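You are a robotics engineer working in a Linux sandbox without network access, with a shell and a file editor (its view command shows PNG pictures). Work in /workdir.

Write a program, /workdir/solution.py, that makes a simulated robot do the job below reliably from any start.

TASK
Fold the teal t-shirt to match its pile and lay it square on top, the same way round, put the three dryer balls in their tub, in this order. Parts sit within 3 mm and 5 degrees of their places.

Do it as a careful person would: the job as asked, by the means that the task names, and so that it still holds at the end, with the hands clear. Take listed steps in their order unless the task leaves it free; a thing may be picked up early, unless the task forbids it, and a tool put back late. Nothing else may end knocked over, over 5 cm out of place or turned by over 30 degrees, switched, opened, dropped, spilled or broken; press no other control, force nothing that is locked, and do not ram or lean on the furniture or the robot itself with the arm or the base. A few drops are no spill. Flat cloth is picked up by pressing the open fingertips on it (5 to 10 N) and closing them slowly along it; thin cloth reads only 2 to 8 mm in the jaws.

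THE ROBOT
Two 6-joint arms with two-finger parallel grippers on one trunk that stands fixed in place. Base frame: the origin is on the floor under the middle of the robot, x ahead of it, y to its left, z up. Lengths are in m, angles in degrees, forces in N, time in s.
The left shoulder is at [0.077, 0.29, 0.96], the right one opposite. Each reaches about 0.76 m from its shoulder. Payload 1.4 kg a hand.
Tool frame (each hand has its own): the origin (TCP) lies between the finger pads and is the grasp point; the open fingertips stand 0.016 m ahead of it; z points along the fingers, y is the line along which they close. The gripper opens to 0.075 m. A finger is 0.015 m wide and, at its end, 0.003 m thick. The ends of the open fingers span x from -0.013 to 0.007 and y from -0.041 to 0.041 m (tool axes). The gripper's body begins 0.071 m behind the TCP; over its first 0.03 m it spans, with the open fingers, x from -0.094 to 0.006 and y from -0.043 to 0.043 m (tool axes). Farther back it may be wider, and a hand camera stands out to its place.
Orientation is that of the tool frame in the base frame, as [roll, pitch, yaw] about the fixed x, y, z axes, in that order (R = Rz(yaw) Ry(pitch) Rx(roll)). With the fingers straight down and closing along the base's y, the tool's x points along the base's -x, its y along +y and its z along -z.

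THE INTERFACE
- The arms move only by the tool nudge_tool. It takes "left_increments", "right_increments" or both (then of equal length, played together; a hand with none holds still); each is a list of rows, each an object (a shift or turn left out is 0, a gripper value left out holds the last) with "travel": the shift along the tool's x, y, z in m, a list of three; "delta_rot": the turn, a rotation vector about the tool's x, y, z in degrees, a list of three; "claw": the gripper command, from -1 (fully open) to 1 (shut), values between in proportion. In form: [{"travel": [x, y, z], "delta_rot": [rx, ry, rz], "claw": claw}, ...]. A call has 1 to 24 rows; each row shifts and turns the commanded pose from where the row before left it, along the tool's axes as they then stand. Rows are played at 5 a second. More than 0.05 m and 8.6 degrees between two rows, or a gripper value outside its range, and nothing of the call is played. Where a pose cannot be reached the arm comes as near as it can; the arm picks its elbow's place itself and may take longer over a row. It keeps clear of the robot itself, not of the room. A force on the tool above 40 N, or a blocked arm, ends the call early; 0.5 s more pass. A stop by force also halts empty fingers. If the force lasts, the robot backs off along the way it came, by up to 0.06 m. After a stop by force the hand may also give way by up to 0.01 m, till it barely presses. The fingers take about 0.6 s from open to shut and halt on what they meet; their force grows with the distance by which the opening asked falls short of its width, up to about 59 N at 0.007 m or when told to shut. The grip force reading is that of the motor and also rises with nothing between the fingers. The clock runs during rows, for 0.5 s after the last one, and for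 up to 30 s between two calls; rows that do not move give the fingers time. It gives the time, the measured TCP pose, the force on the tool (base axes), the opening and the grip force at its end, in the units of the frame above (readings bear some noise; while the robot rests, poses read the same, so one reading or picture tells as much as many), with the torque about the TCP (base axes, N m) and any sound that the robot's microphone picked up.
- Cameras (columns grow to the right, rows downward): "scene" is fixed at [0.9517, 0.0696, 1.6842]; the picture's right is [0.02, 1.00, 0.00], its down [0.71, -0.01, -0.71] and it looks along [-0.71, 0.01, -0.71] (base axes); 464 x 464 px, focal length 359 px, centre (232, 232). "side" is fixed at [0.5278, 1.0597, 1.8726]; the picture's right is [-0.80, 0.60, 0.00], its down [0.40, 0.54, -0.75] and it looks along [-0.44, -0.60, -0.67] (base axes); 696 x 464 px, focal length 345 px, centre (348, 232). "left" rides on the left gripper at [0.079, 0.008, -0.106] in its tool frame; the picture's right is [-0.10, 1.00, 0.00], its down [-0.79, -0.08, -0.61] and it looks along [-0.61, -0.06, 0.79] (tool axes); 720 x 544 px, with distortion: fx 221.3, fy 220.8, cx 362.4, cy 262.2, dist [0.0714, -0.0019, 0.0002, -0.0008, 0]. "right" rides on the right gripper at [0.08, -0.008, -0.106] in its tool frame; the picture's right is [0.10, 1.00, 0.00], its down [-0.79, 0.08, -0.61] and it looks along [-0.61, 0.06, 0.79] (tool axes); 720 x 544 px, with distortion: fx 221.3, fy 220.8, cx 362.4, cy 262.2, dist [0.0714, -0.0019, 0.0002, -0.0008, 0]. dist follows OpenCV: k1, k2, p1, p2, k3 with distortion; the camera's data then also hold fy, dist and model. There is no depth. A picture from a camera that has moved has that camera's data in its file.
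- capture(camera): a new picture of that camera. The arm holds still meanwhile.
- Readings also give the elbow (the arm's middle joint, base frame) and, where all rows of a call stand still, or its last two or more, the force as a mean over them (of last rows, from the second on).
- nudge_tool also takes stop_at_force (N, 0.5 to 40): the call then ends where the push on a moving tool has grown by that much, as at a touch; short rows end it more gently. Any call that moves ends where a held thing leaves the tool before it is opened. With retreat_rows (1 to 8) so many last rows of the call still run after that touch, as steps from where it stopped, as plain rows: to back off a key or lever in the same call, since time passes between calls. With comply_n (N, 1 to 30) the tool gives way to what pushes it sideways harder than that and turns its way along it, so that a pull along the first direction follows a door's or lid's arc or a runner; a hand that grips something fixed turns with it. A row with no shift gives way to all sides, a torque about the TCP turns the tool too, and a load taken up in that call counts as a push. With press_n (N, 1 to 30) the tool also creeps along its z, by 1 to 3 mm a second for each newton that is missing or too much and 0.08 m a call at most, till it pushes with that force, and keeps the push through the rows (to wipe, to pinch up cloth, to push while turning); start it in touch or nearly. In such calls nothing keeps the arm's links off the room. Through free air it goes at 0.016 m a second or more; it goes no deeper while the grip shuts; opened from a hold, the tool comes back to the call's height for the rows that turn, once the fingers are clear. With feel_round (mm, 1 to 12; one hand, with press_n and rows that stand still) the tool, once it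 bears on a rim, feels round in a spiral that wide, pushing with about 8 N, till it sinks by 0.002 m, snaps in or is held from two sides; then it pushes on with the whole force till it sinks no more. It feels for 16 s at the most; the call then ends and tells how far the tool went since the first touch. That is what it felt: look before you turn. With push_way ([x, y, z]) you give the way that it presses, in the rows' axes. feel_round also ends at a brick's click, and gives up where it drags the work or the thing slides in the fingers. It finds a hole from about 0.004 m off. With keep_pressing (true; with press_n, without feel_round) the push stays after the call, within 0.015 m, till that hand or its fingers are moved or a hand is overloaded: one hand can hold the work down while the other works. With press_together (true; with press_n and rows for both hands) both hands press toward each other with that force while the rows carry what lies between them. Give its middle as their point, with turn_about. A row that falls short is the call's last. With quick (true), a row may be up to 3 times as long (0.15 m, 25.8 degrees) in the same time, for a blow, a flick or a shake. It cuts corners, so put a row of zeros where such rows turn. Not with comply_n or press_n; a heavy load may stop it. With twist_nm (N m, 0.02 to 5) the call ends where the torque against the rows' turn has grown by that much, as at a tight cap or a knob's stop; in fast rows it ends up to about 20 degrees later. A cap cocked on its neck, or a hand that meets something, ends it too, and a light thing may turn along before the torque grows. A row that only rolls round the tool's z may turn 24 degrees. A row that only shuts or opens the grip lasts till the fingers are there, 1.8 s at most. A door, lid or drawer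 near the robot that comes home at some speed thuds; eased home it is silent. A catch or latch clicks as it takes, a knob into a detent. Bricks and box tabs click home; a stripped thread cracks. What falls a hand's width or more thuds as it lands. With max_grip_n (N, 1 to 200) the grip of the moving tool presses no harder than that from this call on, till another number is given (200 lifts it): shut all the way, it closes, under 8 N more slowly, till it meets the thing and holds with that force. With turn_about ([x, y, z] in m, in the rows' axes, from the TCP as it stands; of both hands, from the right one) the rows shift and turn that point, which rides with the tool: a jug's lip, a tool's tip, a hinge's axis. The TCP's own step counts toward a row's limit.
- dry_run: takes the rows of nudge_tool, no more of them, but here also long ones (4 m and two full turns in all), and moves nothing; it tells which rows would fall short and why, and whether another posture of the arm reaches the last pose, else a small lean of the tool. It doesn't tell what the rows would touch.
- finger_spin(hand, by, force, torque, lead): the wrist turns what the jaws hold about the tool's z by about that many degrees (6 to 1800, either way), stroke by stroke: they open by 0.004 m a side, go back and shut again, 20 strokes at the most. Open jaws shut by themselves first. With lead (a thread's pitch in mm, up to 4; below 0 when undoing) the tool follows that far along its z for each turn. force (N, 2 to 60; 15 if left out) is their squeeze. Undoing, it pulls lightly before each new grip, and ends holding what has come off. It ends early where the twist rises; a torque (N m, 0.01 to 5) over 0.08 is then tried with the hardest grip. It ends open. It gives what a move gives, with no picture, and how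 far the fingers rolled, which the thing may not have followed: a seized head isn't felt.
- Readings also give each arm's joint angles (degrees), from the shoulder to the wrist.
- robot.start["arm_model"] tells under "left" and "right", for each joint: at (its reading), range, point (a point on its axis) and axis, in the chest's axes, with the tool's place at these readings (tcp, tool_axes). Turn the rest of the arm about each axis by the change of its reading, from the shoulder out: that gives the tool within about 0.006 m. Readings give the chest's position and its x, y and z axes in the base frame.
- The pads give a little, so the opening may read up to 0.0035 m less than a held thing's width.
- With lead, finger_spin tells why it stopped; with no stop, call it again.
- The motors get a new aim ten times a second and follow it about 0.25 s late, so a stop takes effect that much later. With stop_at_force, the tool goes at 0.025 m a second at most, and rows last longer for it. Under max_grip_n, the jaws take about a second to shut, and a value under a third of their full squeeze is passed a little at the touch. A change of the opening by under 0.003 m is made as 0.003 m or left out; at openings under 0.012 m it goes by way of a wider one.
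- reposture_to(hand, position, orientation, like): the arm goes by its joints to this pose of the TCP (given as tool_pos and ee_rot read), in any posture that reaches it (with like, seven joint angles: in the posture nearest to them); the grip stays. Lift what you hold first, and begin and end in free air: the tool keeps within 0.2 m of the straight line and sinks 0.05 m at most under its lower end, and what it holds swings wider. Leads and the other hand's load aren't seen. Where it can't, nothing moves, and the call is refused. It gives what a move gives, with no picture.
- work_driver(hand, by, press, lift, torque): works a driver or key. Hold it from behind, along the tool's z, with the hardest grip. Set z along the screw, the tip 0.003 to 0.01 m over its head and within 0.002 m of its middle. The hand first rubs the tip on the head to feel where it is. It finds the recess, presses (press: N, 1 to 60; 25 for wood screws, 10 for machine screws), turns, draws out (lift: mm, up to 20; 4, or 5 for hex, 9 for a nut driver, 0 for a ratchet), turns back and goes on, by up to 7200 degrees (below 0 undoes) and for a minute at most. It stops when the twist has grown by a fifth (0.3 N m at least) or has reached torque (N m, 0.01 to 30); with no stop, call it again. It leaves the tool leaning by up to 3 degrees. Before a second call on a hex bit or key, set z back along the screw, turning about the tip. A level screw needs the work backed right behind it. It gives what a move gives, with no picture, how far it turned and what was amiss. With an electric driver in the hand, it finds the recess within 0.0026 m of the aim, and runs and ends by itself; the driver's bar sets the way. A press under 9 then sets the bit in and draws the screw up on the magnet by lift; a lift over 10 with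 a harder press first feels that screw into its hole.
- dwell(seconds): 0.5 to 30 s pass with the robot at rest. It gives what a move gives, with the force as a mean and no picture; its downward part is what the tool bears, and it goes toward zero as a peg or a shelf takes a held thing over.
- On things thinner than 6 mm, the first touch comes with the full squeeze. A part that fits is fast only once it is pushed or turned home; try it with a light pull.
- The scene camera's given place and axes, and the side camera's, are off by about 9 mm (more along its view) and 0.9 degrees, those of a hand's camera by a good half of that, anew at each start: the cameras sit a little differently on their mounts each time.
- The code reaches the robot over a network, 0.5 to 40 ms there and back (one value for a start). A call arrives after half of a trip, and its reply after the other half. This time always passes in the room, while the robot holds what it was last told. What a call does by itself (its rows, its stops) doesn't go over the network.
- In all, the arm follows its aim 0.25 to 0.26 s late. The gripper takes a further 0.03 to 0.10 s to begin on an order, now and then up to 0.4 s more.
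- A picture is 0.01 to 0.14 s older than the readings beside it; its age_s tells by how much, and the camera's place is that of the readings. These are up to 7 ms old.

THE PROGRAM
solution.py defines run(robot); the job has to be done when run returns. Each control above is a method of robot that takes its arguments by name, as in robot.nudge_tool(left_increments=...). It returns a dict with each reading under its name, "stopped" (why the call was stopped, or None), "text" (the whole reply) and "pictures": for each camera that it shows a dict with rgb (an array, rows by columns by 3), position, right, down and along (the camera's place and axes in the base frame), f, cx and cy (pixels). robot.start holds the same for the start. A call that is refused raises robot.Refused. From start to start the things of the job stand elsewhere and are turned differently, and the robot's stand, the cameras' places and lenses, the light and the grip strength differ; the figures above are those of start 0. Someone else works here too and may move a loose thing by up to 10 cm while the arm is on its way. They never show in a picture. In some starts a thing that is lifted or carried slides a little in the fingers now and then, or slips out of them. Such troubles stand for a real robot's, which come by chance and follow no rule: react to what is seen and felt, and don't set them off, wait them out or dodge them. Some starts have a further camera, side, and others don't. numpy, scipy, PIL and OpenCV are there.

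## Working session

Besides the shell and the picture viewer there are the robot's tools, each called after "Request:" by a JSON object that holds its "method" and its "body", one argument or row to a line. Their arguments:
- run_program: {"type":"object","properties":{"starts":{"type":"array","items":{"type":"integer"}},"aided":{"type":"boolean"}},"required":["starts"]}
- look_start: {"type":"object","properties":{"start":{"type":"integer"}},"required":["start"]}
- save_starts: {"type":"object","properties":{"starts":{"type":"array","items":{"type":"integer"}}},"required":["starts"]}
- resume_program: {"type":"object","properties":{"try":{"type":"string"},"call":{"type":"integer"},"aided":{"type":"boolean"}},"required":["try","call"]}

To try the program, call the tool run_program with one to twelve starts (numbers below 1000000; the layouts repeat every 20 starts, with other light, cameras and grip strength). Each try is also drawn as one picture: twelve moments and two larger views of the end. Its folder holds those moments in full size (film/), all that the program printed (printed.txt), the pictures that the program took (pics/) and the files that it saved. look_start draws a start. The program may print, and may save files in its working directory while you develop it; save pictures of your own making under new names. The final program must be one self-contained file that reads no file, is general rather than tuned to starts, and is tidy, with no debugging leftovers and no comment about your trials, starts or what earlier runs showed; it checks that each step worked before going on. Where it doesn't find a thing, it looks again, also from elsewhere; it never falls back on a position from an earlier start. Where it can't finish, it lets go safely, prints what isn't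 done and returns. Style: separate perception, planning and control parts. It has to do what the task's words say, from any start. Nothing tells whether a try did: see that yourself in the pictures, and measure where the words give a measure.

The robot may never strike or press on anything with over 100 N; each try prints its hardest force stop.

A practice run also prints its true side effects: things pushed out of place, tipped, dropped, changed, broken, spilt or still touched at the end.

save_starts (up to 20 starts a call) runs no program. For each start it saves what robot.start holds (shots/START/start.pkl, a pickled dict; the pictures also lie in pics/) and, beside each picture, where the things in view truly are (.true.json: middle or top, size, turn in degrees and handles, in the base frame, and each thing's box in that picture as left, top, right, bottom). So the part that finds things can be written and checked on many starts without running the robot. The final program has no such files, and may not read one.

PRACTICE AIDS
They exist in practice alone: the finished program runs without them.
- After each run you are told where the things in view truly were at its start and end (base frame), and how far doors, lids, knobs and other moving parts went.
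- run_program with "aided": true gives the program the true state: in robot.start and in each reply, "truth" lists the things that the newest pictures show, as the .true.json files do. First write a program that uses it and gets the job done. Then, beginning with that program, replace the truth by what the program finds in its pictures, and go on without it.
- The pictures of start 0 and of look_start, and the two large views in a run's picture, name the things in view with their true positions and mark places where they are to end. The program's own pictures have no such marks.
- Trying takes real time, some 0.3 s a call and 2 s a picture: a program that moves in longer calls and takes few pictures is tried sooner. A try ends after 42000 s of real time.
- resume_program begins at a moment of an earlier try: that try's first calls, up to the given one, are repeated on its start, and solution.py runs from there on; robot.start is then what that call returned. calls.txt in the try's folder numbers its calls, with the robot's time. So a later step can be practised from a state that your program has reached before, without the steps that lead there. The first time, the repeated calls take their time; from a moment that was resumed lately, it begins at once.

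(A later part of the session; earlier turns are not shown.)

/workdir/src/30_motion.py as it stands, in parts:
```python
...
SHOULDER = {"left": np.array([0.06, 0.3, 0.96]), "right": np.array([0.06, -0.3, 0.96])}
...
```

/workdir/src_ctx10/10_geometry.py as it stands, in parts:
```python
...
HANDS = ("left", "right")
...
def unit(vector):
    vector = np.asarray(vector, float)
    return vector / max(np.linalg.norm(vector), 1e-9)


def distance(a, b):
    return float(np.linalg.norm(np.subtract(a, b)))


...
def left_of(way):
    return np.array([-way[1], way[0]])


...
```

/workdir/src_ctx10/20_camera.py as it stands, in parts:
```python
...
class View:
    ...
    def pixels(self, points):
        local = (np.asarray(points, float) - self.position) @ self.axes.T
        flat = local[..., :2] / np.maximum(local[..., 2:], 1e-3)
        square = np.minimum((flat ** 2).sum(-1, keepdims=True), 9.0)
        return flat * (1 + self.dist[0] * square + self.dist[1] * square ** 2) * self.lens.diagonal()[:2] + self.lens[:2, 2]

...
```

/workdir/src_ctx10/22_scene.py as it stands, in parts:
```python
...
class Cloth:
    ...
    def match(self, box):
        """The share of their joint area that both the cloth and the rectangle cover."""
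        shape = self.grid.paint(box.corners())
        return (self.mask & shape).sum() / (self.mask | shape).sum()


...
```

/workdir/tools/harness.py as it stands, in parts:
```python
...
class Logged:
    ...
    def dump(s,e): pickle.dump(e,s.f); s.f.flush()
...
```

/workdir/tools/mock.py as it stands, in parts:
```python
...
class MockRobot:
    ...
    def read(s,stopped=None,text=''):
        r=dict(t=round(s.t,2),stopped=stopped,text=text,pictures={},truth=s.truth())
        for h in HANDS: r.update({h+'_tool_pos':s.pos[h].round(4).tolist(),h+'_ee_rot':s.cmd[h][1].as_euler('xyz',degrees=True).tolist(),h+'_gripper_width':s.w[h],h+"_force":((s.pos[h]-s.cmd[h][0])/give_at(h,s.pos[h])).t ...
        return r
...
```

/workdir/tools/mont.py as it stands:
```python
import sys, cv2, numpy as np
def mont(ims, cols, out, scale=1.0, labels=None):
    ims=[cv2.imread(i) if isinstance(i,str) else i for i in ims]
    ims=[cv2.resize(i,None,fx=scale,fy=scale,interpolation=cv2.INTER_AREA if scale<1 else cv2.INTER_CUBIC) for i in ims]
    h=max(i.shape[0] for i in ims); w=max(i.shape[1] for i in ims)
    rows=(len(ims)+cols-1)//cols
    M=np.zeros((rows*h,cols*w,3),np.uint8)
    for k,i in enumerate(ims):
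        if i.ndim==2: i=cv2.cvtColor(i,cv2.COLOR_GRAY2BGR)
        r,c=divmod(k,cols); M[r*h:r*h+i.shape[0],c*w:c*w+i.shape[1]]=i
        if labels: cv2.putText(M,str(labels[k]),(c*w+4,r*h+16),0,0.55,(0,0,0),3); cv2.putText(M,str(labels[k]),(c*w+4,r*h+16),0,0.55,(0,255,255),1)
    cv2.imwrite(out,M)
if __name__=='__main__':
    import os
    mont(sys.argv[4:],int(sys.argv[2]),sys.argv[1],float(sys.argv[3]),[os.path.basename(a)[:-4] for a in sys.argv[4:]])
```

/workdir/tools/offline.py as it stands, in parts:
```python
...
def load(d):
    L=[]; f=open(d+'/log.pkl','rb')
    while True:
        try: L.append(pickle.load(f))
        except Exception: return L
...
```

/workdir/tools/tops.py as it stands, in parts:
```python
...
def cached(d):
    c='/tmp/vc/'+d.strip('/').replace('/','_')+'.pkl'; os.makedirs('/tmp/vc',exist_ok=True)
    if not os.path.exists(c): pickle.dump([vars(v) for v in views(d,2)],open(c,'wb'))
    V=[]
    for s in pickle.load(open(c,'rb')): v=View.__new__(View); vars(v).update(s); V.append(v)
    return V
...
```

```bash
cd /workdir; cat src/20_camera.py; cat tools/mock.py | head -150; cat tools/mockrun.py; cat tools/offline.py
```

```text
# ======================================================================================
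# Perception: the hand cameras and the view from above
# ======================================================================================

WOOD_RED, WOOD_BLUE = 0.19, -0.33


class View:
    """A hand camera's picture, and the camera's pose."""

    def __init__(self, picture, tcp, turn, opening):
        self.rgb = balanced(np.asarray(picture["rgb"]))
        self.lens = np.array([[picture["f"], 0, picture["cx"]], [0, picture.get("fy", picture["f"]), picture["cy"]], [0, 0, 1]])
        self.dist = np.array(picture.get("dist", np.zeros(5)), float)
        self.axes = np.array([picture["right"], picture["down"], picture["along"]], float)
        self.position = np.array(picture["position"], float)
        self.tcp, self.turn, self.opening = tcp, turn, opening

    def pixels(self, points):
        local = (np.asarray(points, float) - self.position) @ self.axes.T
        flat = local[..., :2] / np.maximum(local[..., 2:], 1e-3)
        square = np.minimum((flat ** 2).sum(-1, keepdims=True), 9.0)
        return flat * (1 + self.dist[0] * square + self.dist[1] * square ** 2) * self.lens.diagonal()[:2] + self.lens[:2, 2]

    def rays(self, pixels):
        flat = cv2.undistortPointsIter(np.asarray(pixels, float).reshape(-1, 1, 2), self.lens, self.dist, None, None,
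                                       (cv2.TERM_CRITERIA_COUNT, 25, 0)).reshape(-1, 2)
        rays = np.column_stack([flat, np.ones(len(flat))]) @ self.axes
        return rays / np.linalg.norm(rays, axis=1, keepdims=True)

    def fingertips(self, shift=0.0):
        tips = np.array([[0.005, side * (self.opening / 2 + 0.0015), 0.014] for side in (-1, 1)])
        return self.pixels(self.tcp + self.turn.apply(tips - shift))

    def hand_mask(self):
        """The part of the picture that the camera's own hand covers."""
        mask = np.zeros(self.rgb.shape[:2], np.uint8)
        width = 80 + 1000 * self.opening
        for tip, side in zip(self.fingertips(), (-1, 1)):
            finger = np.array([(-7, -5), (7, -7), (width, 115), (width, 320), (-24, 320), (-22, 110)]) * (side, 1)
            cv2.fillPoly(mask, [np.round(tip + finger).astype(np.int32)], 1)
        mask[340:, 225:535] = 1
        return mask > 0

    def sample(self, points):
        """Colours at a grid of points, and which of them this view really shows."""
        pixels = (self.pixels(points) - 0.5).astype(np.float32)
        return (cv2.remap(self.rgb, pixels, None, cv2.INTER_LINEAR, borderMode=cv2.BORDER_REPLICATE),
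                cv2.remap((~self.hand_mask()).astype(np.uint8), pixels, None, cv2.INTER_NEAREST) > 0)

    def correct(self, mount_error, tilt):
        """Shift the camera on its mount, and turn the whole hand about its fingers."""
        self.position = self.tcp + tilt.apply(self.position + self.turn.apply(mount_error) - self.tcp)
        self.axes, self.turn = tilt.apply(self.axes), tilt * self.turn


def find_mount_error(views):
    """How far the camera sits off its given place on the hand, from where the open fingertips show."""
    view = views[0]
    brightest = np.max([v.rgb.max(-1) for v in views], axis=0).astype(float)
    found = []
    for column, row in view.fingertips().astype(int):
        window = brightest[row - 22:row + 23, column - 22:column + 23]
        finger = np.argwhere(window < (window.min() + np.median(window[:6])) / 2)
        top = finger[:, 0].min()
        found.append([column - 21.5 + finger[finger[:, 0] <= top + 1, 1].mean(), row - 22 + top])

    def misfit(shift):
        return np.r_[(view.fingertips(shift) - found).ravel(), shift / 0.004]

    shift = least_squares(misfit, np.zeros(3), x_scale=0.001).x
    return shift if np.linalg.norm(shift) < 0.016 else np.zeros(3)


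def find_tilt(view, guess, doubt):
    """The turn that makes the straight edges in the picture upright, or level and square to the robot."""
    segments = cv2.createLineSegmentDetector().detect(cv2.cvtColor(view.rgb, cv2.COLOR_RGB2GRAY))[0]
    if segments is None:
        return guess
    segments = segments.reshape(-1, 2, 2) + 0.5
    lengths = np.linalg.norm(segments[:, 0] - segments[:, 1], axis=1)
    columns, rows = np.clip(segments.mean(1), 0, np.array(view.rgb.shape[1::-1]) - 1).astype(int).T
    keep = (lengths > 14) & ~view.hand_mask()[rows, columns]
    if keep.sum() < 10:
        return guess
    segments, lengths = segments[keep], lengths[keep]
    normals = np.cross(view.rays(segments[:, 0]), view.rays(segments[:, 1]))
    normals /= np.linalg.norm(normals, axis=1, keepdims=True)
    offsets = np.stack(np.meshgrid(*[np.radians(np.linspace(-doubt, doubt, 13))] * 3), -1).reshape(-1, 3)
    trials = Rotation.from_rotvec(offsets) * guess
    misses = np.abs(trials.as_matrix() @ normals.T).min(1)
    tilt = trials[(np.exp(-0.5 * (misses / 0.02) ** 2) @ lengths).argmax()]
    noise = 0.004 + 0.18 / lengths
    stiffness = (3 / np.radians(doubt)) ** 2
    for width in (3, 2, 1.5, 1, 1, 1, 1):
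        turned = tilt.apply(normals)
        along = np.eye(3)[np.abs(turned).argmin(1)]
        miss, slope = (turned * along).sum(1), np.cross(turned, along)
        weighted = slope.T / noise ** 2 / (1 + (miss / (width * noise)) ** 2) ** 2
        pull = weighted @ miss + stiffness * (tilt * guess.inv()).as_rotvec()
        tilt = Rotation.from_rotvec(-np.linalg.solve(weighted @ slope + stiffness * np.eye(3), pull)) * tilt
    return tilt


def chroma(rgb):
    """How much redder, and how much bluer, than green each pixel is, as logarithms."""
    logs = np.log(rgb.astype(np.float32) + 8)
    return logs[..., 0] - logs[..., 1], logs[..., 2] - logs[..., 1]


def balanced(rgb):
    """The picture with its red and blue scaled so that the wooden top has the same tint under any colour cast."""
    few = rgb[::4, ::4]
    red, blue = chroma(few)
    wood = (red > 0) & (red < 0.4) & (blue < -0.18) & (blue > -0.6) & (few[..., 1] > 90) & (few[..., 0] < 248)
    if wood.mean() < 0.02:
        return np.ascontiguousarray(rgb)
    gains = np.exp([WOOD_RED - np.median(red[wood]), 0, WOOD_BLUE - np.median(blue[wood])])
    return np.clip(rgb * gains, 0, 255).astype(np.uint8)


def is_teal(rgb):
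    red, blue = chroma(rgb)
    return (red < -0.17) & (blue > -0.35) & (blue < 0.12) & (rgb[..., 1] > 30)


def is_wood(rgb):
    red, blue = chroma(rgb)
    return (red > -0.1) & (red < 0.4) & (blue < WOOD_BLUE + 0.1) & (blue > -0.6) & (rgb[..., 1] > 70)


def is_purple(rgb):
    red, blue = chroma(rgb)
    return (blue > 0.22) & (red > 0.05)


def is_white(rgb):
    red, blue = chroma(rgb)
    return (np.abs(red) < 0.17) & (np.abs(blue) < 0.16) & (rgb[..., 1] > 110)


class Grid:
    """Square cells over a level area; arrays on it have x along their rows' index and y along their columns'."""

    def __init__(self, low, high, step=0.002):
        self.low, self.step = np.array(low, float), step
        self.shape = tuple(np.round((np.array(high) - self.low) / step).astype(int) + 1)

    def points(self, height):
        places = self.place(np.moveaxis(np.indices(self.shape), 0, -1))
        return np.dstack([places, np.full(self.shape, height)])

    def place(self, cells):
        return self.low + np.asarray(cells) * self.step

    def cell(self, places):
        return np.round((np.asarray(places)[..., :2] - self.low) / self.step).astype(int)

    def value(self, array, places):
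        cells = np.clip(self.cell(places), 0, np.array(self.shape) - 1)
        return array[cells[..., 0], cells[..., 1]]

    def disc(self, radius):
        return cv2.getStructuringElement(cv2.MORPH_ELLIPSE, (2 * round(radius / self.step) + 1,) * 2)

    def paint(self, corners):
        mask = np.zeros(self.shape, np.uint8)
        cv2.fillPoly(mask, [np.round((np.asarray(corners) - self.low)[:, ::-1] / self.step * 8).astype(np.int32)], 1, shift=3)
        return mask > 0


class Eyes:
    """Takes pictures with the hand cameras and puts their poses right, since the wrists' readings are degrees off."""

    def __init__(self, robot, arms):
        self.robot, self.arms = robot, arms
        self.mount_error = {hand: np.zeros(3) for hand in HANDS}
        self.usual_tilt = {}

    def shoot(self, hand):
        self.arms.settle()
        picture = self.robot.capture(camera=hand)["pictures"][hand]
        return View(picture, self.arms.place(hand), self.arms.turn(hand), self.arms.opening(hand))

    def calibrate(self, hand, views):
        self.mount_error[hand] = find_mount_error(views)
        tilts = []
        for view in views:
            tilt = find_tilt(view, Rotation.identity(), 8.0)
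            tilts.append(self.arm_swing(hand, view).inv().apply(tilt.as_rotvec()))
            view.correct(self.mount_error[hand], tilt)
        self.usual_tilt[hand] = np.median(tilts, axis=0)

    def look(self, hand):
        view = self.shoot(hand)
        guess = Rotation.from_rotvec(self.arm_swing(hand, view).apply(self.usual_tilt[hand]))
        view.correct(self.mount_error[hand], find_tilt(view, guess, 4.0))
        return view

    @staticmethod
    def arm_swing(hand, view):
        return Rotation.from_euler("z", bearing(hand, view.tcp + view.turn.apply(WRIST_IN_TOOL)), degrees=True)
"""Offline stand-in for the robot: kinematics, one-layer cloth, flat renderer. exec after src."""
from scipy.spatial import Delaunay
import scipy.sparse as sp
M_HALF=np.array([(0,0),(0.178,0),(0.171,0.28),(0.211,0.27),(0.266,0.355),(0.149,0.427),(0.06,0.475),(0.035,0.466),(0,0.463)])
M_POLY=np.vstack([M_HALF,(M_HALF[1:-1]*[-1,1])[::-1]])
class MockCloth:
    def __init__(s,rng):
        pts=[]
        for a,b in zip(M_POLY,np.roll(M_POLY,-1,0)):
            n=max(1,round(np.linalg.norm(b-a)/0.022)); pts+=list(a+(b-a)*np.arange(n)[:,None]/n)
        c=M_POLY.astype(np.float32)
        for j,v in enumerate(np.arange(0.019,0.47,0.019)):
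            for u in np.arange(-0.264,0.27,0.022)+0.011*(j%2):
                if cv2.pointPolygonTest(c,(u,v),True)>0.012: pts.append((u,v))
        s.uv=uv=np.array(pts); T=Delaunay(uv).simplices
        e1,e2=uv[T[:,1]]-uv[T[:,0]],uv[T[:,2]]-uv[T[:,0]]; ar=e1[:,0]*e2[:,1]-e1[:,1]*e2[:,0]
        s.T=T=T[np.array([cv2.pointPolygonTest(c,tuple(uv[t].mean(0)),True)>0 for t in T])&(ar>1e-6)]
        E={}
        for t in T:
            for i in range(3): E.setdefault(tuple(sorted((t[i],t[(i+1)%3]))),[]).append(t[(i+2)%3])
        e=np.array(list(E)); n=len(uv); s.n=n
        s.D=sp.csr_matrix((np.r_[np.ones(len(e)),-np.ones(len(e))],(np.r_[0:len(e),0:len(e)],np.r_[e[:,0],e[:,1]])),(len(e),n)); s.Dt=s.D.T.tocsr()
        s.rest=np.linalg.norm(s.D@uv,axis=1); s.k=120.; B=np.zeros((n,n))
        for (a,b),o in E.items():
            if len(o)==2:
                idx=[a,b,*o]; w=np.linalg.svd(np.vstack([uv[idx].T,np.ones(4)*0.02]))[2][-1]; B[np.ix_(idx,idx)]+=np.outer(w,w)
        s.B=sp.csr_matrix(700*B); s.pins={}
        s.v=np.zeros((n,3)); s.landed=np.zeros(n); s.t=0; s.pile=None; s.quiet=0; s.r=np.zeros((n,3))
        s.corners=[np.linalg.norm(uv-q,axis=1).argmin() for q in ((-0.178,0),(0.178,0),(0.266,0.355),(-0.266,0.355))]; s.neck=np.linalg.norm(uv-(0,0.463),axis=1).argmin()
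        m=uv[T].mean(1); s.duck=(np.hypot(m[:,0]/0.045,(m[:,1]-0.26)/0.045)<1)
    def put(s,at_,ang,up):
        q=(s.uv-[0,0.225])*[1 if up else -1,1]; w=way_of(ang); s.x=np.c_[at_+q[:,1:]*w-q[:,:1]*left_of(w),np.full(s.n,0.742)]
    def heap(s,rng,at_):
        R=Rotation.random(random_state=rng.integers(1e6)); w=way_of(rng.uniform(0,360)); q=(s.uv-[0,0.225])@np.c_[w,left_of(w)]
        s.x=np.c_[at_[0]+0.03*np.sin(q[:,0]*25),at_[1]+q[:,0],1.1+q[:,1]]; i=rng.integers(s.n); s.pins={'h':np.array([i])}; p=s.x[i].copy(); top=np.r_[at_,1.35]
        for k in range(400): s.step({'h':p+(top-p)*min(1,k/80)-[0,0,0.55*max(0,k-200)/200]})
        s.pins={}
        for k in range(60): s.step({})
        s.x[:,:2]+=at_-s.x[:,:2].mean(0)
    def factor(s): pass
    def floor(s,x):
        f=np.where((x[:,0]>0.22)&(abs(x[:,1])<0.6)&(x[:,2]>0.715),0.742,0.0)
        if s.pile is not None:
            l=abs(s.pile.local(x)); f=np.where((l[:,0]<s.pile.length/2+0.005)&(l[:,1]<s.pile.width/2+0.005)&(x[:,2]>0.76),0.783,f)
        return f
    def step(s,targets,dt=0.01):
        s.t+=dt; n=10; h=dt/n; x=s.x; v=s.v; f=s.floor(x); pv={k:(targets[k]-x[i])/dt for k,i in s.pins.items()}
        for it in range(n):
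            d=s.D@x; l=np.sqrt((d*d).sum(1))+1e-9; dv=s.D@v; rate=(dv*d).sum(1)/l
            a=-(s.Dt@(d*((3e5*np.clip(l-s.rest,-0.0006,0.01)+60*rate)/l)[:,None]))-s.B@(x+0.004*v)-1.2*v; a[:,2]-=9.81; v+=a*h
            push=np.maximum(np.minimum(f-x[:,2],0)/h-v[:,2],0); v[:,2]+=push; v[:,:2]*=np.maximum(0,1-0.7*push/(np.hypot(v[:,0],v[:,1])+1e-12))[:,None]
            for k,i in s.pins.items(): v[i]=pv[k]
            x+=v*h
        x[:,2]=np.maximum(x[:,2],f); side=(x[:,2]<0.715)&(x[:,0]>0.218); x[side,0]=0.218; v[side,0]=0; s.landed[x[:,2]>f+0.012]=s.t
class MockRobot:
    class Refused(Exception): pass
    def __init__(s,seed,state='heap',slips=()):
        s.rng=rng=np.random.default_rng(seed); s.t=0; s.awake=0; s.cloth=c=MockCloth(rng); s.warn=[]; s.film=[]; s.slips=list(slips); s.calls=0
        s.pile=c.pile=Box(np.array([rng.uniform(0.368,0.427),rng.uniform(-0.388,-0.365)]),way_of(rng.uniform(-7,8)),0.228,0.202,0.781)
        if state=='heap': c.heap(rng,np.array([0.42,0.21]))
        elif state=='packet':
            u,v=c.uv.T.copy(); u=np.where(abs(u)>0.103,np.sign(u)*0.206-u,u); v=0.235+abs(v-0.235); w=way_of(180+rng.uniform(-4,4))
            c.x=np.c_[np.array([0.48,float(os.environ.get('PY',0.18))])+(v[:,None]-0.235)*w+u[:,None]*left_of(w),np.full(c.n,0.742)]
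        elif state=='hem': c.put(np.array([0.495,0.245]),rng.uniform(-3,3),True)
        else: c.put(np.array([0.452,0.245]),180+rng.uniform(-4,4),state=='up')
        s.balls=[np.array(b) for b in ((0.55,-0.11,0.773),(0.535,-0.19,0.773),(0.47,-0.13,0.773))]; s.tub=np.array([0.675,-0.15]); s.held={}
        s.cmd={'left':[np.array([0.306,0.137,0.986]),attitude()],'right':[np.array([0.254,-0.477,0.985]),attitude()]}; s.w={h:0.075 for h in HANDS}; s.claw={h:-1 for h in HANDS}
        s.pos={h:s.cmd[h][0].copy() for h in HANDS}; s.still=9; u,v=np.meshgrid(np.arange(720)+0.5,np.arange(544)+0.5)
        K=np.array([[221.3,0,362.4],[0,220.8,262.2],[0,0,1]]); s.dist=[0.0714,-0.0019,0,0,0]
        s.flat=np.c_[cv2.undistortPoints(np.c_[u.ravel(),v.ravel()].reshape(-1,1,2),K,np.array(s.dist)).reshape(-1,2),np.ones(u.size)].astype(np.float32)
        s.start=s.read(); s.start['pictures']={h:s.render(h) for h in HANDS}
    def say(s,m):
        if m not in [w[1] for w in s.warn[-6:]]: s.warn.append((round(s.t,1),m))
    def truth(s):
        c=s.cloth; return [dict(name='teal t-shirt',own_corners=c.x[c.corners].round(3).tolist(),neck=c.x[c.neck].round(3).tolist(),centre=c.x.mean(0).round(3).tolist(),lies_open=0,top_z=0.75)]+[dict(name='dryer ball',centre=b.tolist()) for b in s.balls]+[dict(name='folded teal t-shirt',centre=[*s.pile.middle,0.771],yaw=heading_of(s.pile.way)-90,size=[0.215,0.244,0.021])]
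    def read(s,stopped=None,text=''):
        r=dict(t=round(s.t,2),stopped=stopped,text=text,pictures={},truth=s.truth())
        for h in HANDS: r.update({h+'_tool_pos':s.pos[h].round(4).tolist(),h+'_ee_rot':s.cmd[h][1].as_euler('xyz',degrees=True).tolist(),h+'_gripper_width':s.w[h],h+"_force":((s.pos[h]-s.cmd[h][0])/give_at(h,s.pos[h])).tolist(),h+'_finger_force':0,h+'_joint angles':[0]*7})
        return r
    def tip(s,h): return s.pos[h]+fingertip_offset(s.cmd[h][1].as_matrix())
    def settle(s):
        for h in HANDS:
            p,R=s.cmd[h]; s.pos[h]=p.copy(); t=s.tip(h); l=abs(s.pile.local(t)); fl=0.781 if l[0]<0.114 and l[1]<0.101 else 0.741 if t[0]>0.22 else 0
            if (fl-t[2])/give_at(h,p)>20: s.say(h+' presses hard')
            s.pos[h][2]+=max(0,fl-t[2])
        c=s.cloth
        if len(c.pins)==2:
            g=np.linalg.norm(c.uv[c.pins['left']][:,None]-c.uv[c.pins['right']],axis=-1).min()*1.04; d=s.tip('left')-s.tip('right'); ex=np.linalg.norm(d)-g
            if ex>0: s.pos['left']-=unit(d)*ex/2; s.pos['right']+=unit(d)*ex/2
            if ex>0.05: s.say('overstretched')
        S={h:hand_spheres(s.pos[h],s.cmd[h][1].as_matrix()) for h in HANDS}; r=HAND_SPHERES[:,3]
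        if (np.linalg.norm(S['left'][:,None]-S['right'],axis=-1)-r[:,None]-r).min()<0: s.say('hands meet')
        for h in HANDS:
            l=abs(s.pile.local(S[h])); fl=np.where((l[:,0]<0.13)&(l[:,1]<0.12),0.781,np.where(S[h][:,0]>0.2,0.74,0))
            if (S[h][:,2]-r<fl).any(): s.say(h+' body on table/pile')
            for i,b in enumerate(s.balls):
                if s.held.get(h)!=i and min((np.linalg.norm(S[h]-b,axis=1)-r).min(),np.linalg.norm(s.tip(h)-b)+(1 if s.w[h]>0.055 else 0))<0.025: s.say(h+' hits ball')
            o=OTHER[h]; w=S[o][-1]; el=(SHOULDER[o]+w)/2+[0,0,np.sqrt(max(0.26**2-(distance(w,SHOULDER[o])/2)**2,0))]
            arm=np.vstack([np.linspace(SHOULDER[o],el,6),np.linspace(el,w,6)])
            if (np.linalg.norm(S[h][:,None]-arm,axis=-1)-r[:,None]).min()<0.045: s.say(h+' hand meets other arm')
            if h in s.held: s.balls[s.held[h]]=s.pos[h].copy()
    def run_for(s,secs,before=None):
        s.settle(); c=s.cloth; now={h:s.tip(h) for h in HANDS}; before=before or now; n=round(secs/0.01)
        for i in range(n):
            s.t+=0.01; s.still=0 if c.pins else s.still+0.01
            if s.still<1.0:
                s.awake+=0.01; c.step({h:before[h]+(now[h]-before[h])*(i+1)/n for h in c.pins})
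        if c.pins:
            for b in s.balls:
                if np.linalg.norm(c.x-b,axis=1).min()<0.025: s.say('cloth on ball')
    def jaw(s,h,claw):
        want=(1-claw)/2*0.075; c=s.cloth; old=s.w[h]
        if want>old+0.002:
            if h in c.pins: del c.pins[h]; c.factor()
            if h in s.held: b=s.balls[s.held.pop(h)]; b[2]=0.776
            s.w[h]=want
        elif want<old and h not in c.pins and h not in s.held:
            s.w[h]=want; t=s.tip(h); j=s.cmd[h][1].apply([0,1,0]); d=c.x-t; a=d@j; side=np.linalg.norm((d-a[:,None]*j)[:,:2],axis=1)
            for i,b in enumerate(s.balls):
                if distance(b,s.pos[h])<0.018 and want<0.045: s.held[h]=i; s.w[h]=0.0485
            got=np.flatnonzero((abs(a)<old/2+0.004)&(side<0.0125)&(d[:,2]>-0.005)&(d[:,2]<0.06))
            if want<0.004 and len(got):
                c.pins[h]=got; c.factor(); s.w[h]=0.004; s.drag={**getattr(s,'drag',{}),h:c.x[got].mean(0)}; return True
    def nudge_tool(s,left_increments=None,right_increments=None,quick=False,**o):
        rows={h:r for h,r in zip(HANDS,(left_increments,right_increments)) if r}; n={len(r) for r in rows.values()}; s.calls+=1
        if len(n)!=1 or not 1<=max(n)<=24: raise s.Refused('row count')
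        for r in sum(rows.values(),[]):
            if np.linalg.norm(r.get('travel',0))>0.05*(3 if quick else 1) or np.linalg.norm(r.get('delta_rot',0))>8.6*(3 if quick else 1) or abs(r.get('claw',0))>1: raise s.Refused(f'row too long {r}')
        for i in range(max(n)):
            before={h:s.tip(h) for h in HANDS}; secs=0.2
            for h in rows:
                r=rows[h][i]; p,R=s.cmd[h]; p=p+R.apply(r.get('travel',[0,0,0])); R=R*Rotation.from_rotvec(r.get('delta_rot',[0,0,0]),degrees=True)
                if reach_margin(h,p,R.as_matrix())<-2.5: s.say(f'{h} out of reach {p.round(2)}'); s.run_for(0.5); return s.read(None,'out of reach')
                s.cmd[h]=[p,R]
                if 'claw' in r:
                    if s.jaw(h,r['claw']): before[h]=s.drag[h]
                    if 'travel' not in r: secs=1.8 if r['claw']>0.9 else 0.8
            s.run_for(secs,before)
            if s.slips and s.awake>s.slips[0] and s.cloth.pins and min(s.pos[h][2] for h in s.cloth.pins)>0.8:
                s.slips.pop(0); h=s.rng.choice(list(s.cloth.pins)); del s.cloth.pins[h]; s.cloth.factor(); s.w[h]=0.0; s.say('SLIP '+h)
                s.run_for(0.5); return s.read('the held thing left the tool')
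        s.run_for(0.5); return s.read()
    def dry_run(s,left_increments=None,right_increments=None):
        for h,rows in zip(HANDS,(left_increments,right_increments)):
            p,R=s.cmd[h]
            if rows and len(rows)>24: raise s.Refused('rows')
            for r in rows or []:
                p=p+R.apply(r['travel']); R=R*Rotation.from_rotvec(r['delta_rot'],degrees=True)
                if reach_margin(h,p,R.as_matrix())<-2.5: return dict(stopped=None,text='would fall short')
        return dict(stopped=None,text='every row is in reach')
"mockrun.py exp|final N [N..]: run on the mock, film in view/m<N>.png"
import sys,os
exec(open('/workdir/tools/offline.py').read()); exec(open('/workdir/tools/mock.py').read()); exec(open('/workdir/tools/harness.py').read())
find_tilt=lambda v,g,d:Rotation.identity()
for _f in sys.argv[1].split(','):
    if _f!='final': exec(compile(open(f'/workdir/exp/{_f}.py').read(),_f,'exec'))
if os.environ.get('STATE','heap')!='heap':
    _ou=ShirtJob.open_up; ShirtJob.open_up=lambda s:s.measure if s.starts==1 else None
if os.environ.get('STATE')=='packet': ShirtJob.open_up=lambda s:s.stack if s.starts==1 else None; BallJob.run=lambda s:0
if os.environ.get('STATE')=='hem':
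    def open_up(s):
        s.lay=Lay(np.array([0.66,0.245]),0.39,-AHEAD); return s.spread_out if s.starts==1 else None
    ShirtJob.open_up=open_up
for n in map(int,sys.argv[2:]):
    d=f'/tmp/mock/m_start{n}'; os.makedirs(d,exist_ok=True); os.chdir(d); t=time.time()
    r=MockRobot(n,os.environ.get('STATE','heap'),[float(x) for x in os.environ.get('SLIPS','').split()])
    moves=[]; _m=Arms.move
    def rec(s,paths,*a,**k): moves.append(({h:[(np.array(q[0]).tolist(),q[1].as_quat().tolist()) if isinstance(q,tuple) else q.tolist() for q in p] for h,p in paths.items()},a,k,sys._getframe(2).f_code.co_name)); return _m(s,paths,*a,**k)
    Arms.move=rec; run(r); Arms.move=_m; r.snap('end'); pickle.dump(moves,open('moves.pkl','wb'))
    print(n,'real %.0f sim %.0f awake %.0f'%(time.time()-t,r.t,r.awake),r.warn)
    if os.path.exists('notes.txt'): os.system("grep -A14 -E 'Traceback' notes.txt; grep PRINT notes.txt")
    mont([f for f,_ in r.film],6,f'/workdir/view/m{n}.png',0.45,[l for _,l in r.film])
"offline access to logged runs, with the current src"
import sys,glob,pickle,os,time; sys.path.insert(0,'/workdir/tools')
exec(compile(''.join(open(f).read() for f in sorted(glob.glob('/workdir/src/*.py'))),'src','exec'))
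from mont import mont
np.set_printoptions(precision=3,suppress=True,linewidth=200)
def load(d):
    L=[]; f=open(d+'/log.pkl','rb')
    while True:
        try: L.append(pickle.load(f))
        except Exception: return L
def raw_views(d,hand=None):
    out=[]; last=None; F=iter(sorted([f for f in glob.glob(d+'/pics/*.png') if '/000_' not in f],key=lambda f:int(os.path.basename(f).split('_')[0])))
    for e in load(d):
        if e['name']=='capture': f=next(F)
        if 'left_tool_pos' in e: last=e
        if e['name']=='capture' and e['args']['camera'] in HANDS and hand in(None,e['args']['camera']):
            h=e['args']['camera']; pic=dict(e['cam'],rgb=cv2.imread(f)[:,:,::-1])
            v=View(pic,np.array(last[h+'_tool_pos']),Rotation.from_euler('xyz',last[h+'_ee_rot'],degrees=True),last[h+'_gripper_width']); v.hand=h; v.n=e['n']; v.stack=e['stack']; v.truth=e.get('truth'); out.append(v)
    return out
def views(d,ncal=4):
    eyes=Eyes(None,None); V=raw_views(d)
    for h in HANDS:
        W=[v for v in V if v.hand==h]; eyes.calibrate(h,W[:ncal])
        for v in W[ncal:]:
            v.correct(eyes.mount_error[h],find_tilt(v,Rotation.from_rotvec(eyes.arm_swing(h,v).apply(eyes.usual_tilt[h])),4.0))
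    return V
def show(rgb): return np.ascontiguousarray(rgb[::-1,::-1,::-1] if rgb.ndim==3 else (rgb[::-1,::-1]*255).astype(np.uint8))

def views005(st):
    d=f'/workdir/runs/005_start{st}/'; eyes=Eyes(None,None); V=[]
    for e in pickle.load(open(d+'log.pkl','rb')):
        if e['name']=='capture' and e['args']['camera'] in HANDS:
            h=e['args']['camera']; r=e['read']; v=View(dict(e['cam'],rgb=cv2.imread(d+e['file'])[:,:,::-1]),np.array(r[h+'_tool_pos']),Rotation.from_euler('xyz',r[h+'_ee_rot'],degrees=True),r[h+'_gripper_width']); v.hand=h; v.note=e['note']; V.append(v)
    for h in HANDS:
        W=[v for v in V if v.hand==h]; eyes.calibrate(h,W[:5])
        for v in W[5:]: v.correct(eyes.mount_error[h],find_tilt(v,Rotation.from_rotvec(eyes.arm_swing(h,v).apply(eyes.usual_tilt[h])),4.0))
    return V
```

```bash
cd /workdir; cat > /tmp/creep.py <<'E'
exec(open('/workdir/tools/offline.py').read())
import re,ast
R=[]
for d in sorted(glob.glob('runs/01[456]_*')):
    try: notes=open(d+'/notes.txt').read().split('\n')
    except: continue
    E={e.get('n'):e for e in load(d)}
    for l in notes:
        m=re.match(r'(\d+) t=\d+\s+pressed (.*)',l)
        if not m: continue
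        e=E[int(m[1])]
        try: P=ast.literal_eval(m[2])
        except: continue
        for h,push,lag,z in P:
            p=np.array(e[h+'_tool_pos']); T=Rotation.from_euler('xyz',e[h+'_ee_rot'],degrees=True); out=unit(p[:2]-SHOULDER[h][:2]); f=T.apply([0,0,1]); 
            st=[s for s in e['stack'] if s in('fold_across','stack','fold_sleeve','fold_hem','open_up','spread_out','draw')]
            R.append((h,st[-1] if st else '?',distance(p[:2],SHOULDER[h][:2]),np.degrees(np.arcsin(f[:2]@out)),np.degrees(np.arcsin(f[:2]@left_of(out))),np.array(lag[:2])@out,np.array(lag[:2])@left_of(out),lag[2],push))
pickle.dump(R,open('/tmp/creep.pkl','wb'))
A=np.array([r[2:] for r in R]); print(len(A))
for lo,hi in zip(np.arange(0.15,0.66,0.04),np.arange(0.19,0.7,0.04)):
    for l0,l1 in((-40,8),(8,20),(20,30),(30,60)):
        k=(A[:,0]>=lo)&(A[:,0]<hi)&(A[:,1]>=l0)&(A[:,1]<l1)
        if k.sum()>2: print('r %.2f lean %3d..%d n %3d'%(lo+0.02,l0,l1,k.sum()),'out %.3f±%.3f side %.3f±%.3f z %.3f push %.1f'%(A[k,3].mean(),A[k,3].std(),A[k,4].mean(),A[k,4].std(),A[k,5].mean(),A[k,6].mean()))
for st in('fold_across','stack'):
  for h in HANDS:
    k=np.array([r[0]==h and r[1]==st for r in R]); print(st,h,k.sum(),A[k].mean(0),A[k].std(0))
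E
python /tmp/creep.py
```

```text
489
r 0.21 lean -40..8 n  26 out 0.002±0.004 side 0.002±0.004 z 0.007 push 10.1
r 0.25 lean -40..8 n  37 out 0.001±0.001 side 0.000±0.001 z 0.008 push 9.5
r 0.29 lean -40..8 n  53 out 0.002±0.002 side 0.001±0.002 z 0.010 push 9.0
r 0.33 lean -40..8 n  25 out 0.002±0.003 side 0.001±0.003 z 0.014 push 9.4
r 0.37 lean -40..8 n  46 out 0.002±0.004 side 0.000±0.002 z 0.016 push 9.2
r 0.41 lean -40..8 n  21 out 0.003±0.002 side 0.001±0.004 z 0.020 push 9.7
r 0.45 lean -40..8 n  37 out 0.003±0.002 side 0.001±0.001 z 0.024 push 9.2
r 0.49 lean -40..8 n  28 out 0.006±0.002 side -0.001±0.004 z 0.027 push 9.9
r 0.49 lean   8..20 n  13 out 0.005±0.002 side 0.000±0.001 z 0.027 push 9.6
r 0.53 lean   8..20 n  18 out 0.009±0.006 side 0.001±0.002 z 0.028 push 9.4
r 0.53 lean  20..30 n  14 out 0.008±0.008 side -0.000±0.001 z 0.032 push 11.4
r 0.57 lean  20..30 n  23 out 0.019±0.005 side -0.001±0.003 z 0.034 push 8.7
r 0.57 lean  30..60 n  43 out 0.021±0.004 side -0.000±0.003 z 0.036 push 8.8
r 0.61 lean  20..30 n   8 out 0.017±0.007 side 0.001±0.002 z 0.039 push 8.8
r 0.61 lean  30..60 n  77 out 0.022±0.006 side 0.001±0.005 z 0.039 push 8.7
r 0.65 lean  30..60 n  16 out 0.027±0.006 side -0.001±0.004 z 0.049 push 7.8
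fold_across left 20 [  0.224  -1.981 -17.848   0.002   0.002   0.007  10.115] [0.016 3.71  4.003 0.004 0.004 0.001 2.707]
fold_across right 24 [ 0.545 26.557  8.797  0.013 -0.     0.035 10.704] [0.027 4.563 3.051 0.012 0.002 0.005 3.059]
stack left 12 [  0.274  -2.024 -18.987   0.003   0.001   0.011  12.042] [0.025 4.842 4.824 0.002 0.003 0.002 2.778]
stack right 12 [ 0.591 33.636 10.592  0.027 -0.001  0.043  8.633] [0.03  5.887 3.925 0.005 0.003 0.008 1.323]
```

```bash
cd /workdir; for n in 63 68 70 72 64 69; do echo "#$n"; awk '/== fold_sleeves/{p=1;s=""} /== fold_hem/{if(p)print s; p=0} p{s=s"\n"$0}' runs/016_start$n/notes.txt | grep -E "variant|held|carried|fold edge|let go" | tail -10 | cut -c1-330; done
```

```text
#63
427 t=365   held {'left': [0.293, 0.062]} [(0.0031, 3, 0)] ([[650, 432, 767], [642, 119, 749], [285, 112, 753], [318, 519, 754], [226, 257, 742]], 0.767)
429 t=368   carried [[[0.288, 0.087, 0.785]], [[0.285, 0.123, 0.793]], [[0.279, 0.185, 0.785]]] at [[0.277, 0.183, 0.784]] [0.0031] ([[652, 424, 767], [608, 112, 749], [265, 180, 750], [318, 519, 754], [222, 261, 742]], 0.801)
431 t=369   fold edge 0.12
433 t=370   carried [[[0.276, 0.211, 0.781]], [[0.276, 0.217, 0.765]]] at [[0.275, 0.216, 0.768]] [0.0031] ([[652, 424, 767], [606, 113, 749], [268, 197, 746], [318, 519, 754], [222, 261, 742]], 0.78)
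437 t=372   let go ([[652, 424, 767], [606, 113, 749], [268, 196, 747], [318, 519, 754], [222, 261, 742]], 0.78)
449 t=382   held {'left': [0.33, 0.519]} [(0.0027, 0, 0)] ([[652, 424, 766], [606, 113, 749], [269, 201, 747], [320, 517, 756], [222, 268, 742]], 0.781)
451 t=385   carried [[[0.329, 0.474, 0.801]], [[0.327, 0.398, 0.849]], [[0.324, 0.27, 0.785]]] at [[0.325, 0.273, 0.786]] [0.0027] ([[670, 367, 752], [607, 113, 749], [269, 200, 747], [311, 276, 808], [221, 267, 742]], 0.808)
453 t=386   fold edge 0.114
455 t=388   carried [[[0.323, 0.231, 0.781]], [[0.323, 0.221, 0.765]]] at [[0.323, 0.222, 0.768]] [0.0027] ([[671, 356, 760], [607, 113, 749], [269, 200, 747], [312, 225, 783], [221, 266, 742]], 0.783)
459 t=390   let go ([[671, 358, 758], [607, 113, 749], [269, 200, 747], [325, 213, 765], [221, 266, 742]], 0.782)
#68
162 t=139   held {'left': [0.323, 0.047]} [(0.0032, 2, 0)] ([[653, 434, 761], [639, 111, 748], [316, 50, 743], [324, 530, 746], [233, 260, 742]], 0.769)
164 t=142   carried [[[0.323, 0.08, 0.784]], [[0.323, 0.132, 0.814]], [[0.323, 0.219, 0.784]]] at [[0.323, 0.219, 0.782]] [0.0032] ([[653, 434, 761], [622, 119, 750], [308, 219, 785], [324, 530, 746], [233, 261, 742]], 0.797)
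166 t=143   fold edge 0.138
168 t=145   carried [[[0.323, 0.274, 0.78]], [[0.323, 0.288, 0.764]]] at [[0.324, 0.287, 0.765]] [0.0032] ([[653, 434, 761], [608, 133, 752], [316, 288, 765], [324, 530, 746], [233, 261, 742]], 0.779)
172 t=147   let go ([[653, 434, 761], [608, 132, 753], [319, 296, 761], [324, 530, 746], [233, 261, 742]], 0.779)
184 t=157   held {'left': [0.338, 0.535]} [(0.0023, 1, 0)] ([[655, 435, 762], [607, 133, 752], [321, 306, 761], [324, 531, 747], [232, 272, 742]], 0.779)
186 t=160   carried [[[0.336, 0.485, 0.796]], [[0.336, 0.414, 0.841]], [[0.336, 0.295, 0.784]]] at [[0.338, 0.297, 0.786]] [0.0023] ([[665, 377, 750], [607, 133, 752], [321, 304, 761], [318, 298, 797], [232, 271, 742]], 0.797)
188 t=161   fold edge 0.13
190 t=162   carried [[[0.336, 0.256, 0.78]], [[0.336, 0.246, 0.764]]] at [[0.338, 0.247, 0.766]] [0.0023] ([[666, 369, 749], [607, 133, 752], [324, 270, 765], [323, 248, 771], [232, 271, 742]], 0.775)
194 t=164   let go ([[666, 370, 748], [607, 133, 752], [324, 285, 767], [323, 249, 759], [232, 271, 742]], 0.777)
#70
162 t=144   held {'left': [0.33, 0.024]} [(0.0022, 0, 0)] ([[640, 426, 755], [636, 122, 765], [324, 22, 747], [300, 446, 750], [217, 262, 743]], 0.774)
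164 t=147   carried [[[0.33, 0.073, 0.794]], [[0.33, 0.142, 0.838]], [[0.33, 0.259, 0.783]]] at [[0.329, 0.257, 0.787]] [0.0022] ([[640, 426, 755], [634, 129, 772], [317, 255, 793], [300, 446, 750], [217, 262, 742]], 0.796)
166 t=148   fold edge 0.142
168 t=150   carried [[[0.33, 0.321, 0.779]], [[0.33, 0.337, 0.763]]] at [[0.33, 0.336, 0.766]] [0.0022] ([[640, 425, 755], [609, 134, 772], [326, 336, 771], [300, 446, 750], [216, 264, 742]], 0.786)
172 t=152   let go ([[640, 425, 755], [607, 130, 770], [343, 345, 759], [300, 446, 750], [216, 264, 742]], 0.778)
184 t=162   held {'left': [0.297, 0.482]} [(0.0031, 3, 0)] ([[641, 425, 755], [607, 131, 770], [346, 350, 759], [299, 457, 744], [214, 274, 742]], 0.778)
186 t=164   carried [[[0.297, 0.457, 0.783]], [[0.297, 0.429, 0.783]], [[0.297, 0.381, 0.783]]] at [[0.295, 0.384, 0.784]] [0.0031] ([[634, 423, 760], [609, 134, 770], [345, 349, 758], [280, 376, 764], [213, 272, 742]], 0.795)
188 t=165   fold edge 0.156
190 t=166   carried [[[0.297, 0.317, 0.779]], [[0.297, 0.301, 0.763]]] at [[0.298, 0.303, 0.767]] [0.0031] ([[638, 382, 759], [609, 134, 770], [350, 322, 756], [294, 301, 747], [213, 271, 742]], 0.786)
194 t=168   let go ([[637, 387, 758], [609, 134, 770], [351, 328, 757], [296, 304, 749], [213, 271, 742]], 0.784)
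#72
171 t=144   held {'left': [0.303, 0.064]} [(0.0028, 1, -8)] ([[662, 395, 759], [626, 85, 756], [285, 82, 750], [334, 523, 747], [227, 256, 746]], 0.774)
173 t=147   carried [[[0.303, 0.095, 0.783]], [[0.305, 0.139, 0.801]], [[0.307, 0.211, 0.783]]] at [[0.307, 0.211, 0.782]] [0.0027] ([[661, 395, 759], [612, 89, 756], [279, 225, 771], [334, 523, 747], [223, 261, 742]], 0.792)
175 t=148   fold edge 0.145
177 t=149   carried [[[0.309, 0.277, 0.779]], [[0.31, 0.293, 0.763]]] at [[0.312, 0.292, 0.765]] [0.0027] ([[662, 394, 759], [585, 103, 756], [296, 305, 750], [334, 523, 747], [222, 264, 742]], 0.778)
181 t=151   let go ([[662, 394, 759], [585, 102, 756], [300, 310, 751], [334, 523, 747], [222, 263, 742]], 0.778)
193 t=161   held {'left': [0.348, 0.526]} [(0.0021, 2, -7)] ([[662, 396, 759], [585, 103, 756], [308, 323, 750], [335, 525, 747], [223, 274, 742]], 0.778)
195 t=164   carried [[[0.342, 0.481, 0.785]], [[0.333, 0.422, 0.822]], [[0.318, 0.325, 0.783]]] at [[0.318, 0.327, 0.783]] [0.0021] ([[652, 334, 761], [585, 104, 757], [308, 322, 750], [300, 330, 790], [222, 274, 742]], 0.792)
197 t=165   fold edge 0.144
199 t=166   carried [[[0.311, 0.279, 0.779]], [[0.309, 0.268, 0.763]]] at [[0.312, 0.269, 0.766]] [0.0021] ([[653, 324, 757], [585, 104, 756], [308, 299, 753], [300, 270, 771], [222, 273, 742]], 0.784)
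203 t=168   let go ([[653, 327, 758], [585, 104, 756], [310, 313, 757], [300, 273, 768], [222, 273, 742]], 0.778)
#64
167 t=145   held {'left': [0.313, 0.006]} [(0.002, 6, 0)] ([[636, 415, 758], [632, 96, 747], [307, 40, 750], [275, 402, 755], [213, 222, 742]], 0.764)
169 t=148   carried [[[0.303, 0.043, 0.787]], [[0.301, 0.101, 0.824]], [[0.298, 0.198, 0.785]]] at [[0.297, 0.196, 0.783]] [0.002] ([[636, 413, 758], [593, 100, 749], [286, 221, 781], [275, 402, 755], [212, 223, 742]], 0.798)
171 t=149   fold edge 0.126
173 t=150   carried [[[0.297, 0.236, 0.781]], [[0.296, 0.246, 0.765]]] at [[0.297, 0.243, 0.767]] [0.002] ([[636, 413, 758], [586, 104, 754], [294, 264, 754], [275, 402, 755], [211, 223, 742]], 0.775)
177 t=153   let go ([[636, 413, 758], [586, 103, 751], [297, 264, 749], [275, 402, 755], [211, 223, 742]], 0.775)
190 t=164   held {'left': [0.276, 0.433]} [(0.003, 2, 0)] ([[636, 413, 758], [584, 105, 751], [298, 271, 748], [267, 421, 748], [207, 235, 739]], 0.775)
192 t=166   carried [[[0.275, 0.424, 0.785]], [[0.276, 0.383, 0.799]], [[0.278, 0.314, 0.785]]] at [[0.281, 0.313, 0.787]] [0.0026] ([[641, 362, 749], [585, 107, 752], [297, 269, 748], [268, 301, 778], [206, 231, 736]], 0.808)
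194 t=167   fold edge 0.107
196 t=169   carried [[[0.28, 0.283, 0.781]], [[0.28, 0.276, 0.765]]] at [[0.281, 0.274, 0.766]] [0.0026] ([[642, 361, 747], [585, 107, 752], [297, 269, 748], [277, 276, 751], [206, 231, 736]], 0.782)
200 t=171   let go ([[642, 361, 747], [585, 107, 752], [298, 269, 747], [278, 272, 751], [206, 232, 736]], 0.779)
#69
161 t=137   held {'left': [0.3, 0.087]} [(0.003, 4, -8)] ([[642, 440, 759], [664, 109, 756], [283, 81, 742], [345, 544, 748], [229, 297, 742]], 0.768)
163 t=140   carried [[[0.303, 0.12, 0.782]], [[0.304, 0.169, 0.808]], [[0.307, 0.252, 0.782]]] at [[0.305, 0.251, 0.781]] [0.003] ([[642, 440, 760], [635, 109, 757], [281, 249, 781], [345, 544, 748], [228, 298, 742]], 0.791)
165 t=141   fold edge 0.138
167 t=142   carried [[[0.308, 0.306, 0.778]], [[0.309, 0.32, 0.762]]] at [[0.311, 0.318, 0.764]] [0.003] ([[642, 440, 760], [622, 112, 754], [297, 319, 762], [345, 544, 748], [228, 298, 742]], 0.778)
171 t=144   let go ([[642, 440, 760], [623, 112, 754], [304, 328, 759], [345, 544, 748], [228, 298, 742]], 0.777)
183 t=155   held {'left': [0.356, 0.56]} [(0.0022, 2, -7)] ([[642, 440, 759], [623, 112, 754], [304, 330, 759], [348, 552, 741], [229, 300, 742]], 0.777)
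185 t=158   carried [[[0.352, 0.498, 0.791]], [[0.342, 0.432, 0.833]], [[0.325, 0.321, 0.782]]] at [[0.324, 0.322, 0.782]] [0.0019] ([[626, 363, 783], [623, 114, 755], [302, 321, 758], [309, 323, 780], [228, 299, 742]], 0.798)
187 t=158   fold edge 0.139
189 t=160   carried [[[0.317, 0.271, 0.778]], [[0.315, 0.258, 0.762]]] at [[0.317, 0.261, 0.763]] [0.0019] ([[665, 337, 751], [622, 114, 756], [303, 269, 750], [311, 258, 763], [227, 298, 742]], 0.792)
193 t=162   let go ([[665, 337, 750], [622, 114, 756], [304, 279, 755], [312, 248, 756], [227, 298, 742]], 0.785)
```

```bash
cd /workdir; cat > tools/raw.py <<'E'
"raw.py NNN step hand starts..: the hand camera's own pictures of a step's looks, cropped round the shirt"
__name__='x'
exec(open('/workdir/tools/tops.py').read())
ims=[];L=[]
for n in sys.argv[4:]:
    V=[v for v in cached(f'runs/{sys.argv[1]}_start{n}') if sys.argv[2] in v.stack and v.hand==sys.argv[3] and 'find' in v.stack][-2:]
    for v in V:
        c=np.array([x for x in v.truth if x['name']=='teal t-shirt'][0]['centre']); u=v.pixels(c).astype(int); r=int(0.2*221/np.linalg.norm(c-v.position)*1.25)
        im=cv2.copyMakeBorder(v.rgb[:,:,::-1],r,r,r,r,0)[u[1]:u[1]+2*r,u[0]:u[0]+2*r]; ims.append(cv2.resize(im,(440,440),interpolation=cv2.INTER_CUBIC)); L.append(n)
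mont(ims,4,'view/a.png',1.0,L)
E
python tools/raw.py 016 check_stack right 63 68 70 75
```

```text
Traceback (most recent call last):
  File "/workdir/tools/raw.py", line 9, in <module>
    im=cv2.copyMakeBorder(v.rgb[:,:,::-1],r,r,r,r,0)[u[1]:u[1]+2*r,u[0]:u[0]+2*r]; ims.append(cv2.resize(im,(440,440),interpolation=cv2.INTER_CUBIC)); L.append(n)
                                                                                              ~~~~~~~~~~^^^^^^^^^^^^^^^^^^^^^^^^^^^^^^^^^^^^^^^^^^^^
cv2.error: OpenCV(4.12.0) /io/opencv/modules/imgproc/src/resize.cpp:4208: error: (-215:Assertion failed) !ssize.empty() in function 'resize'
```

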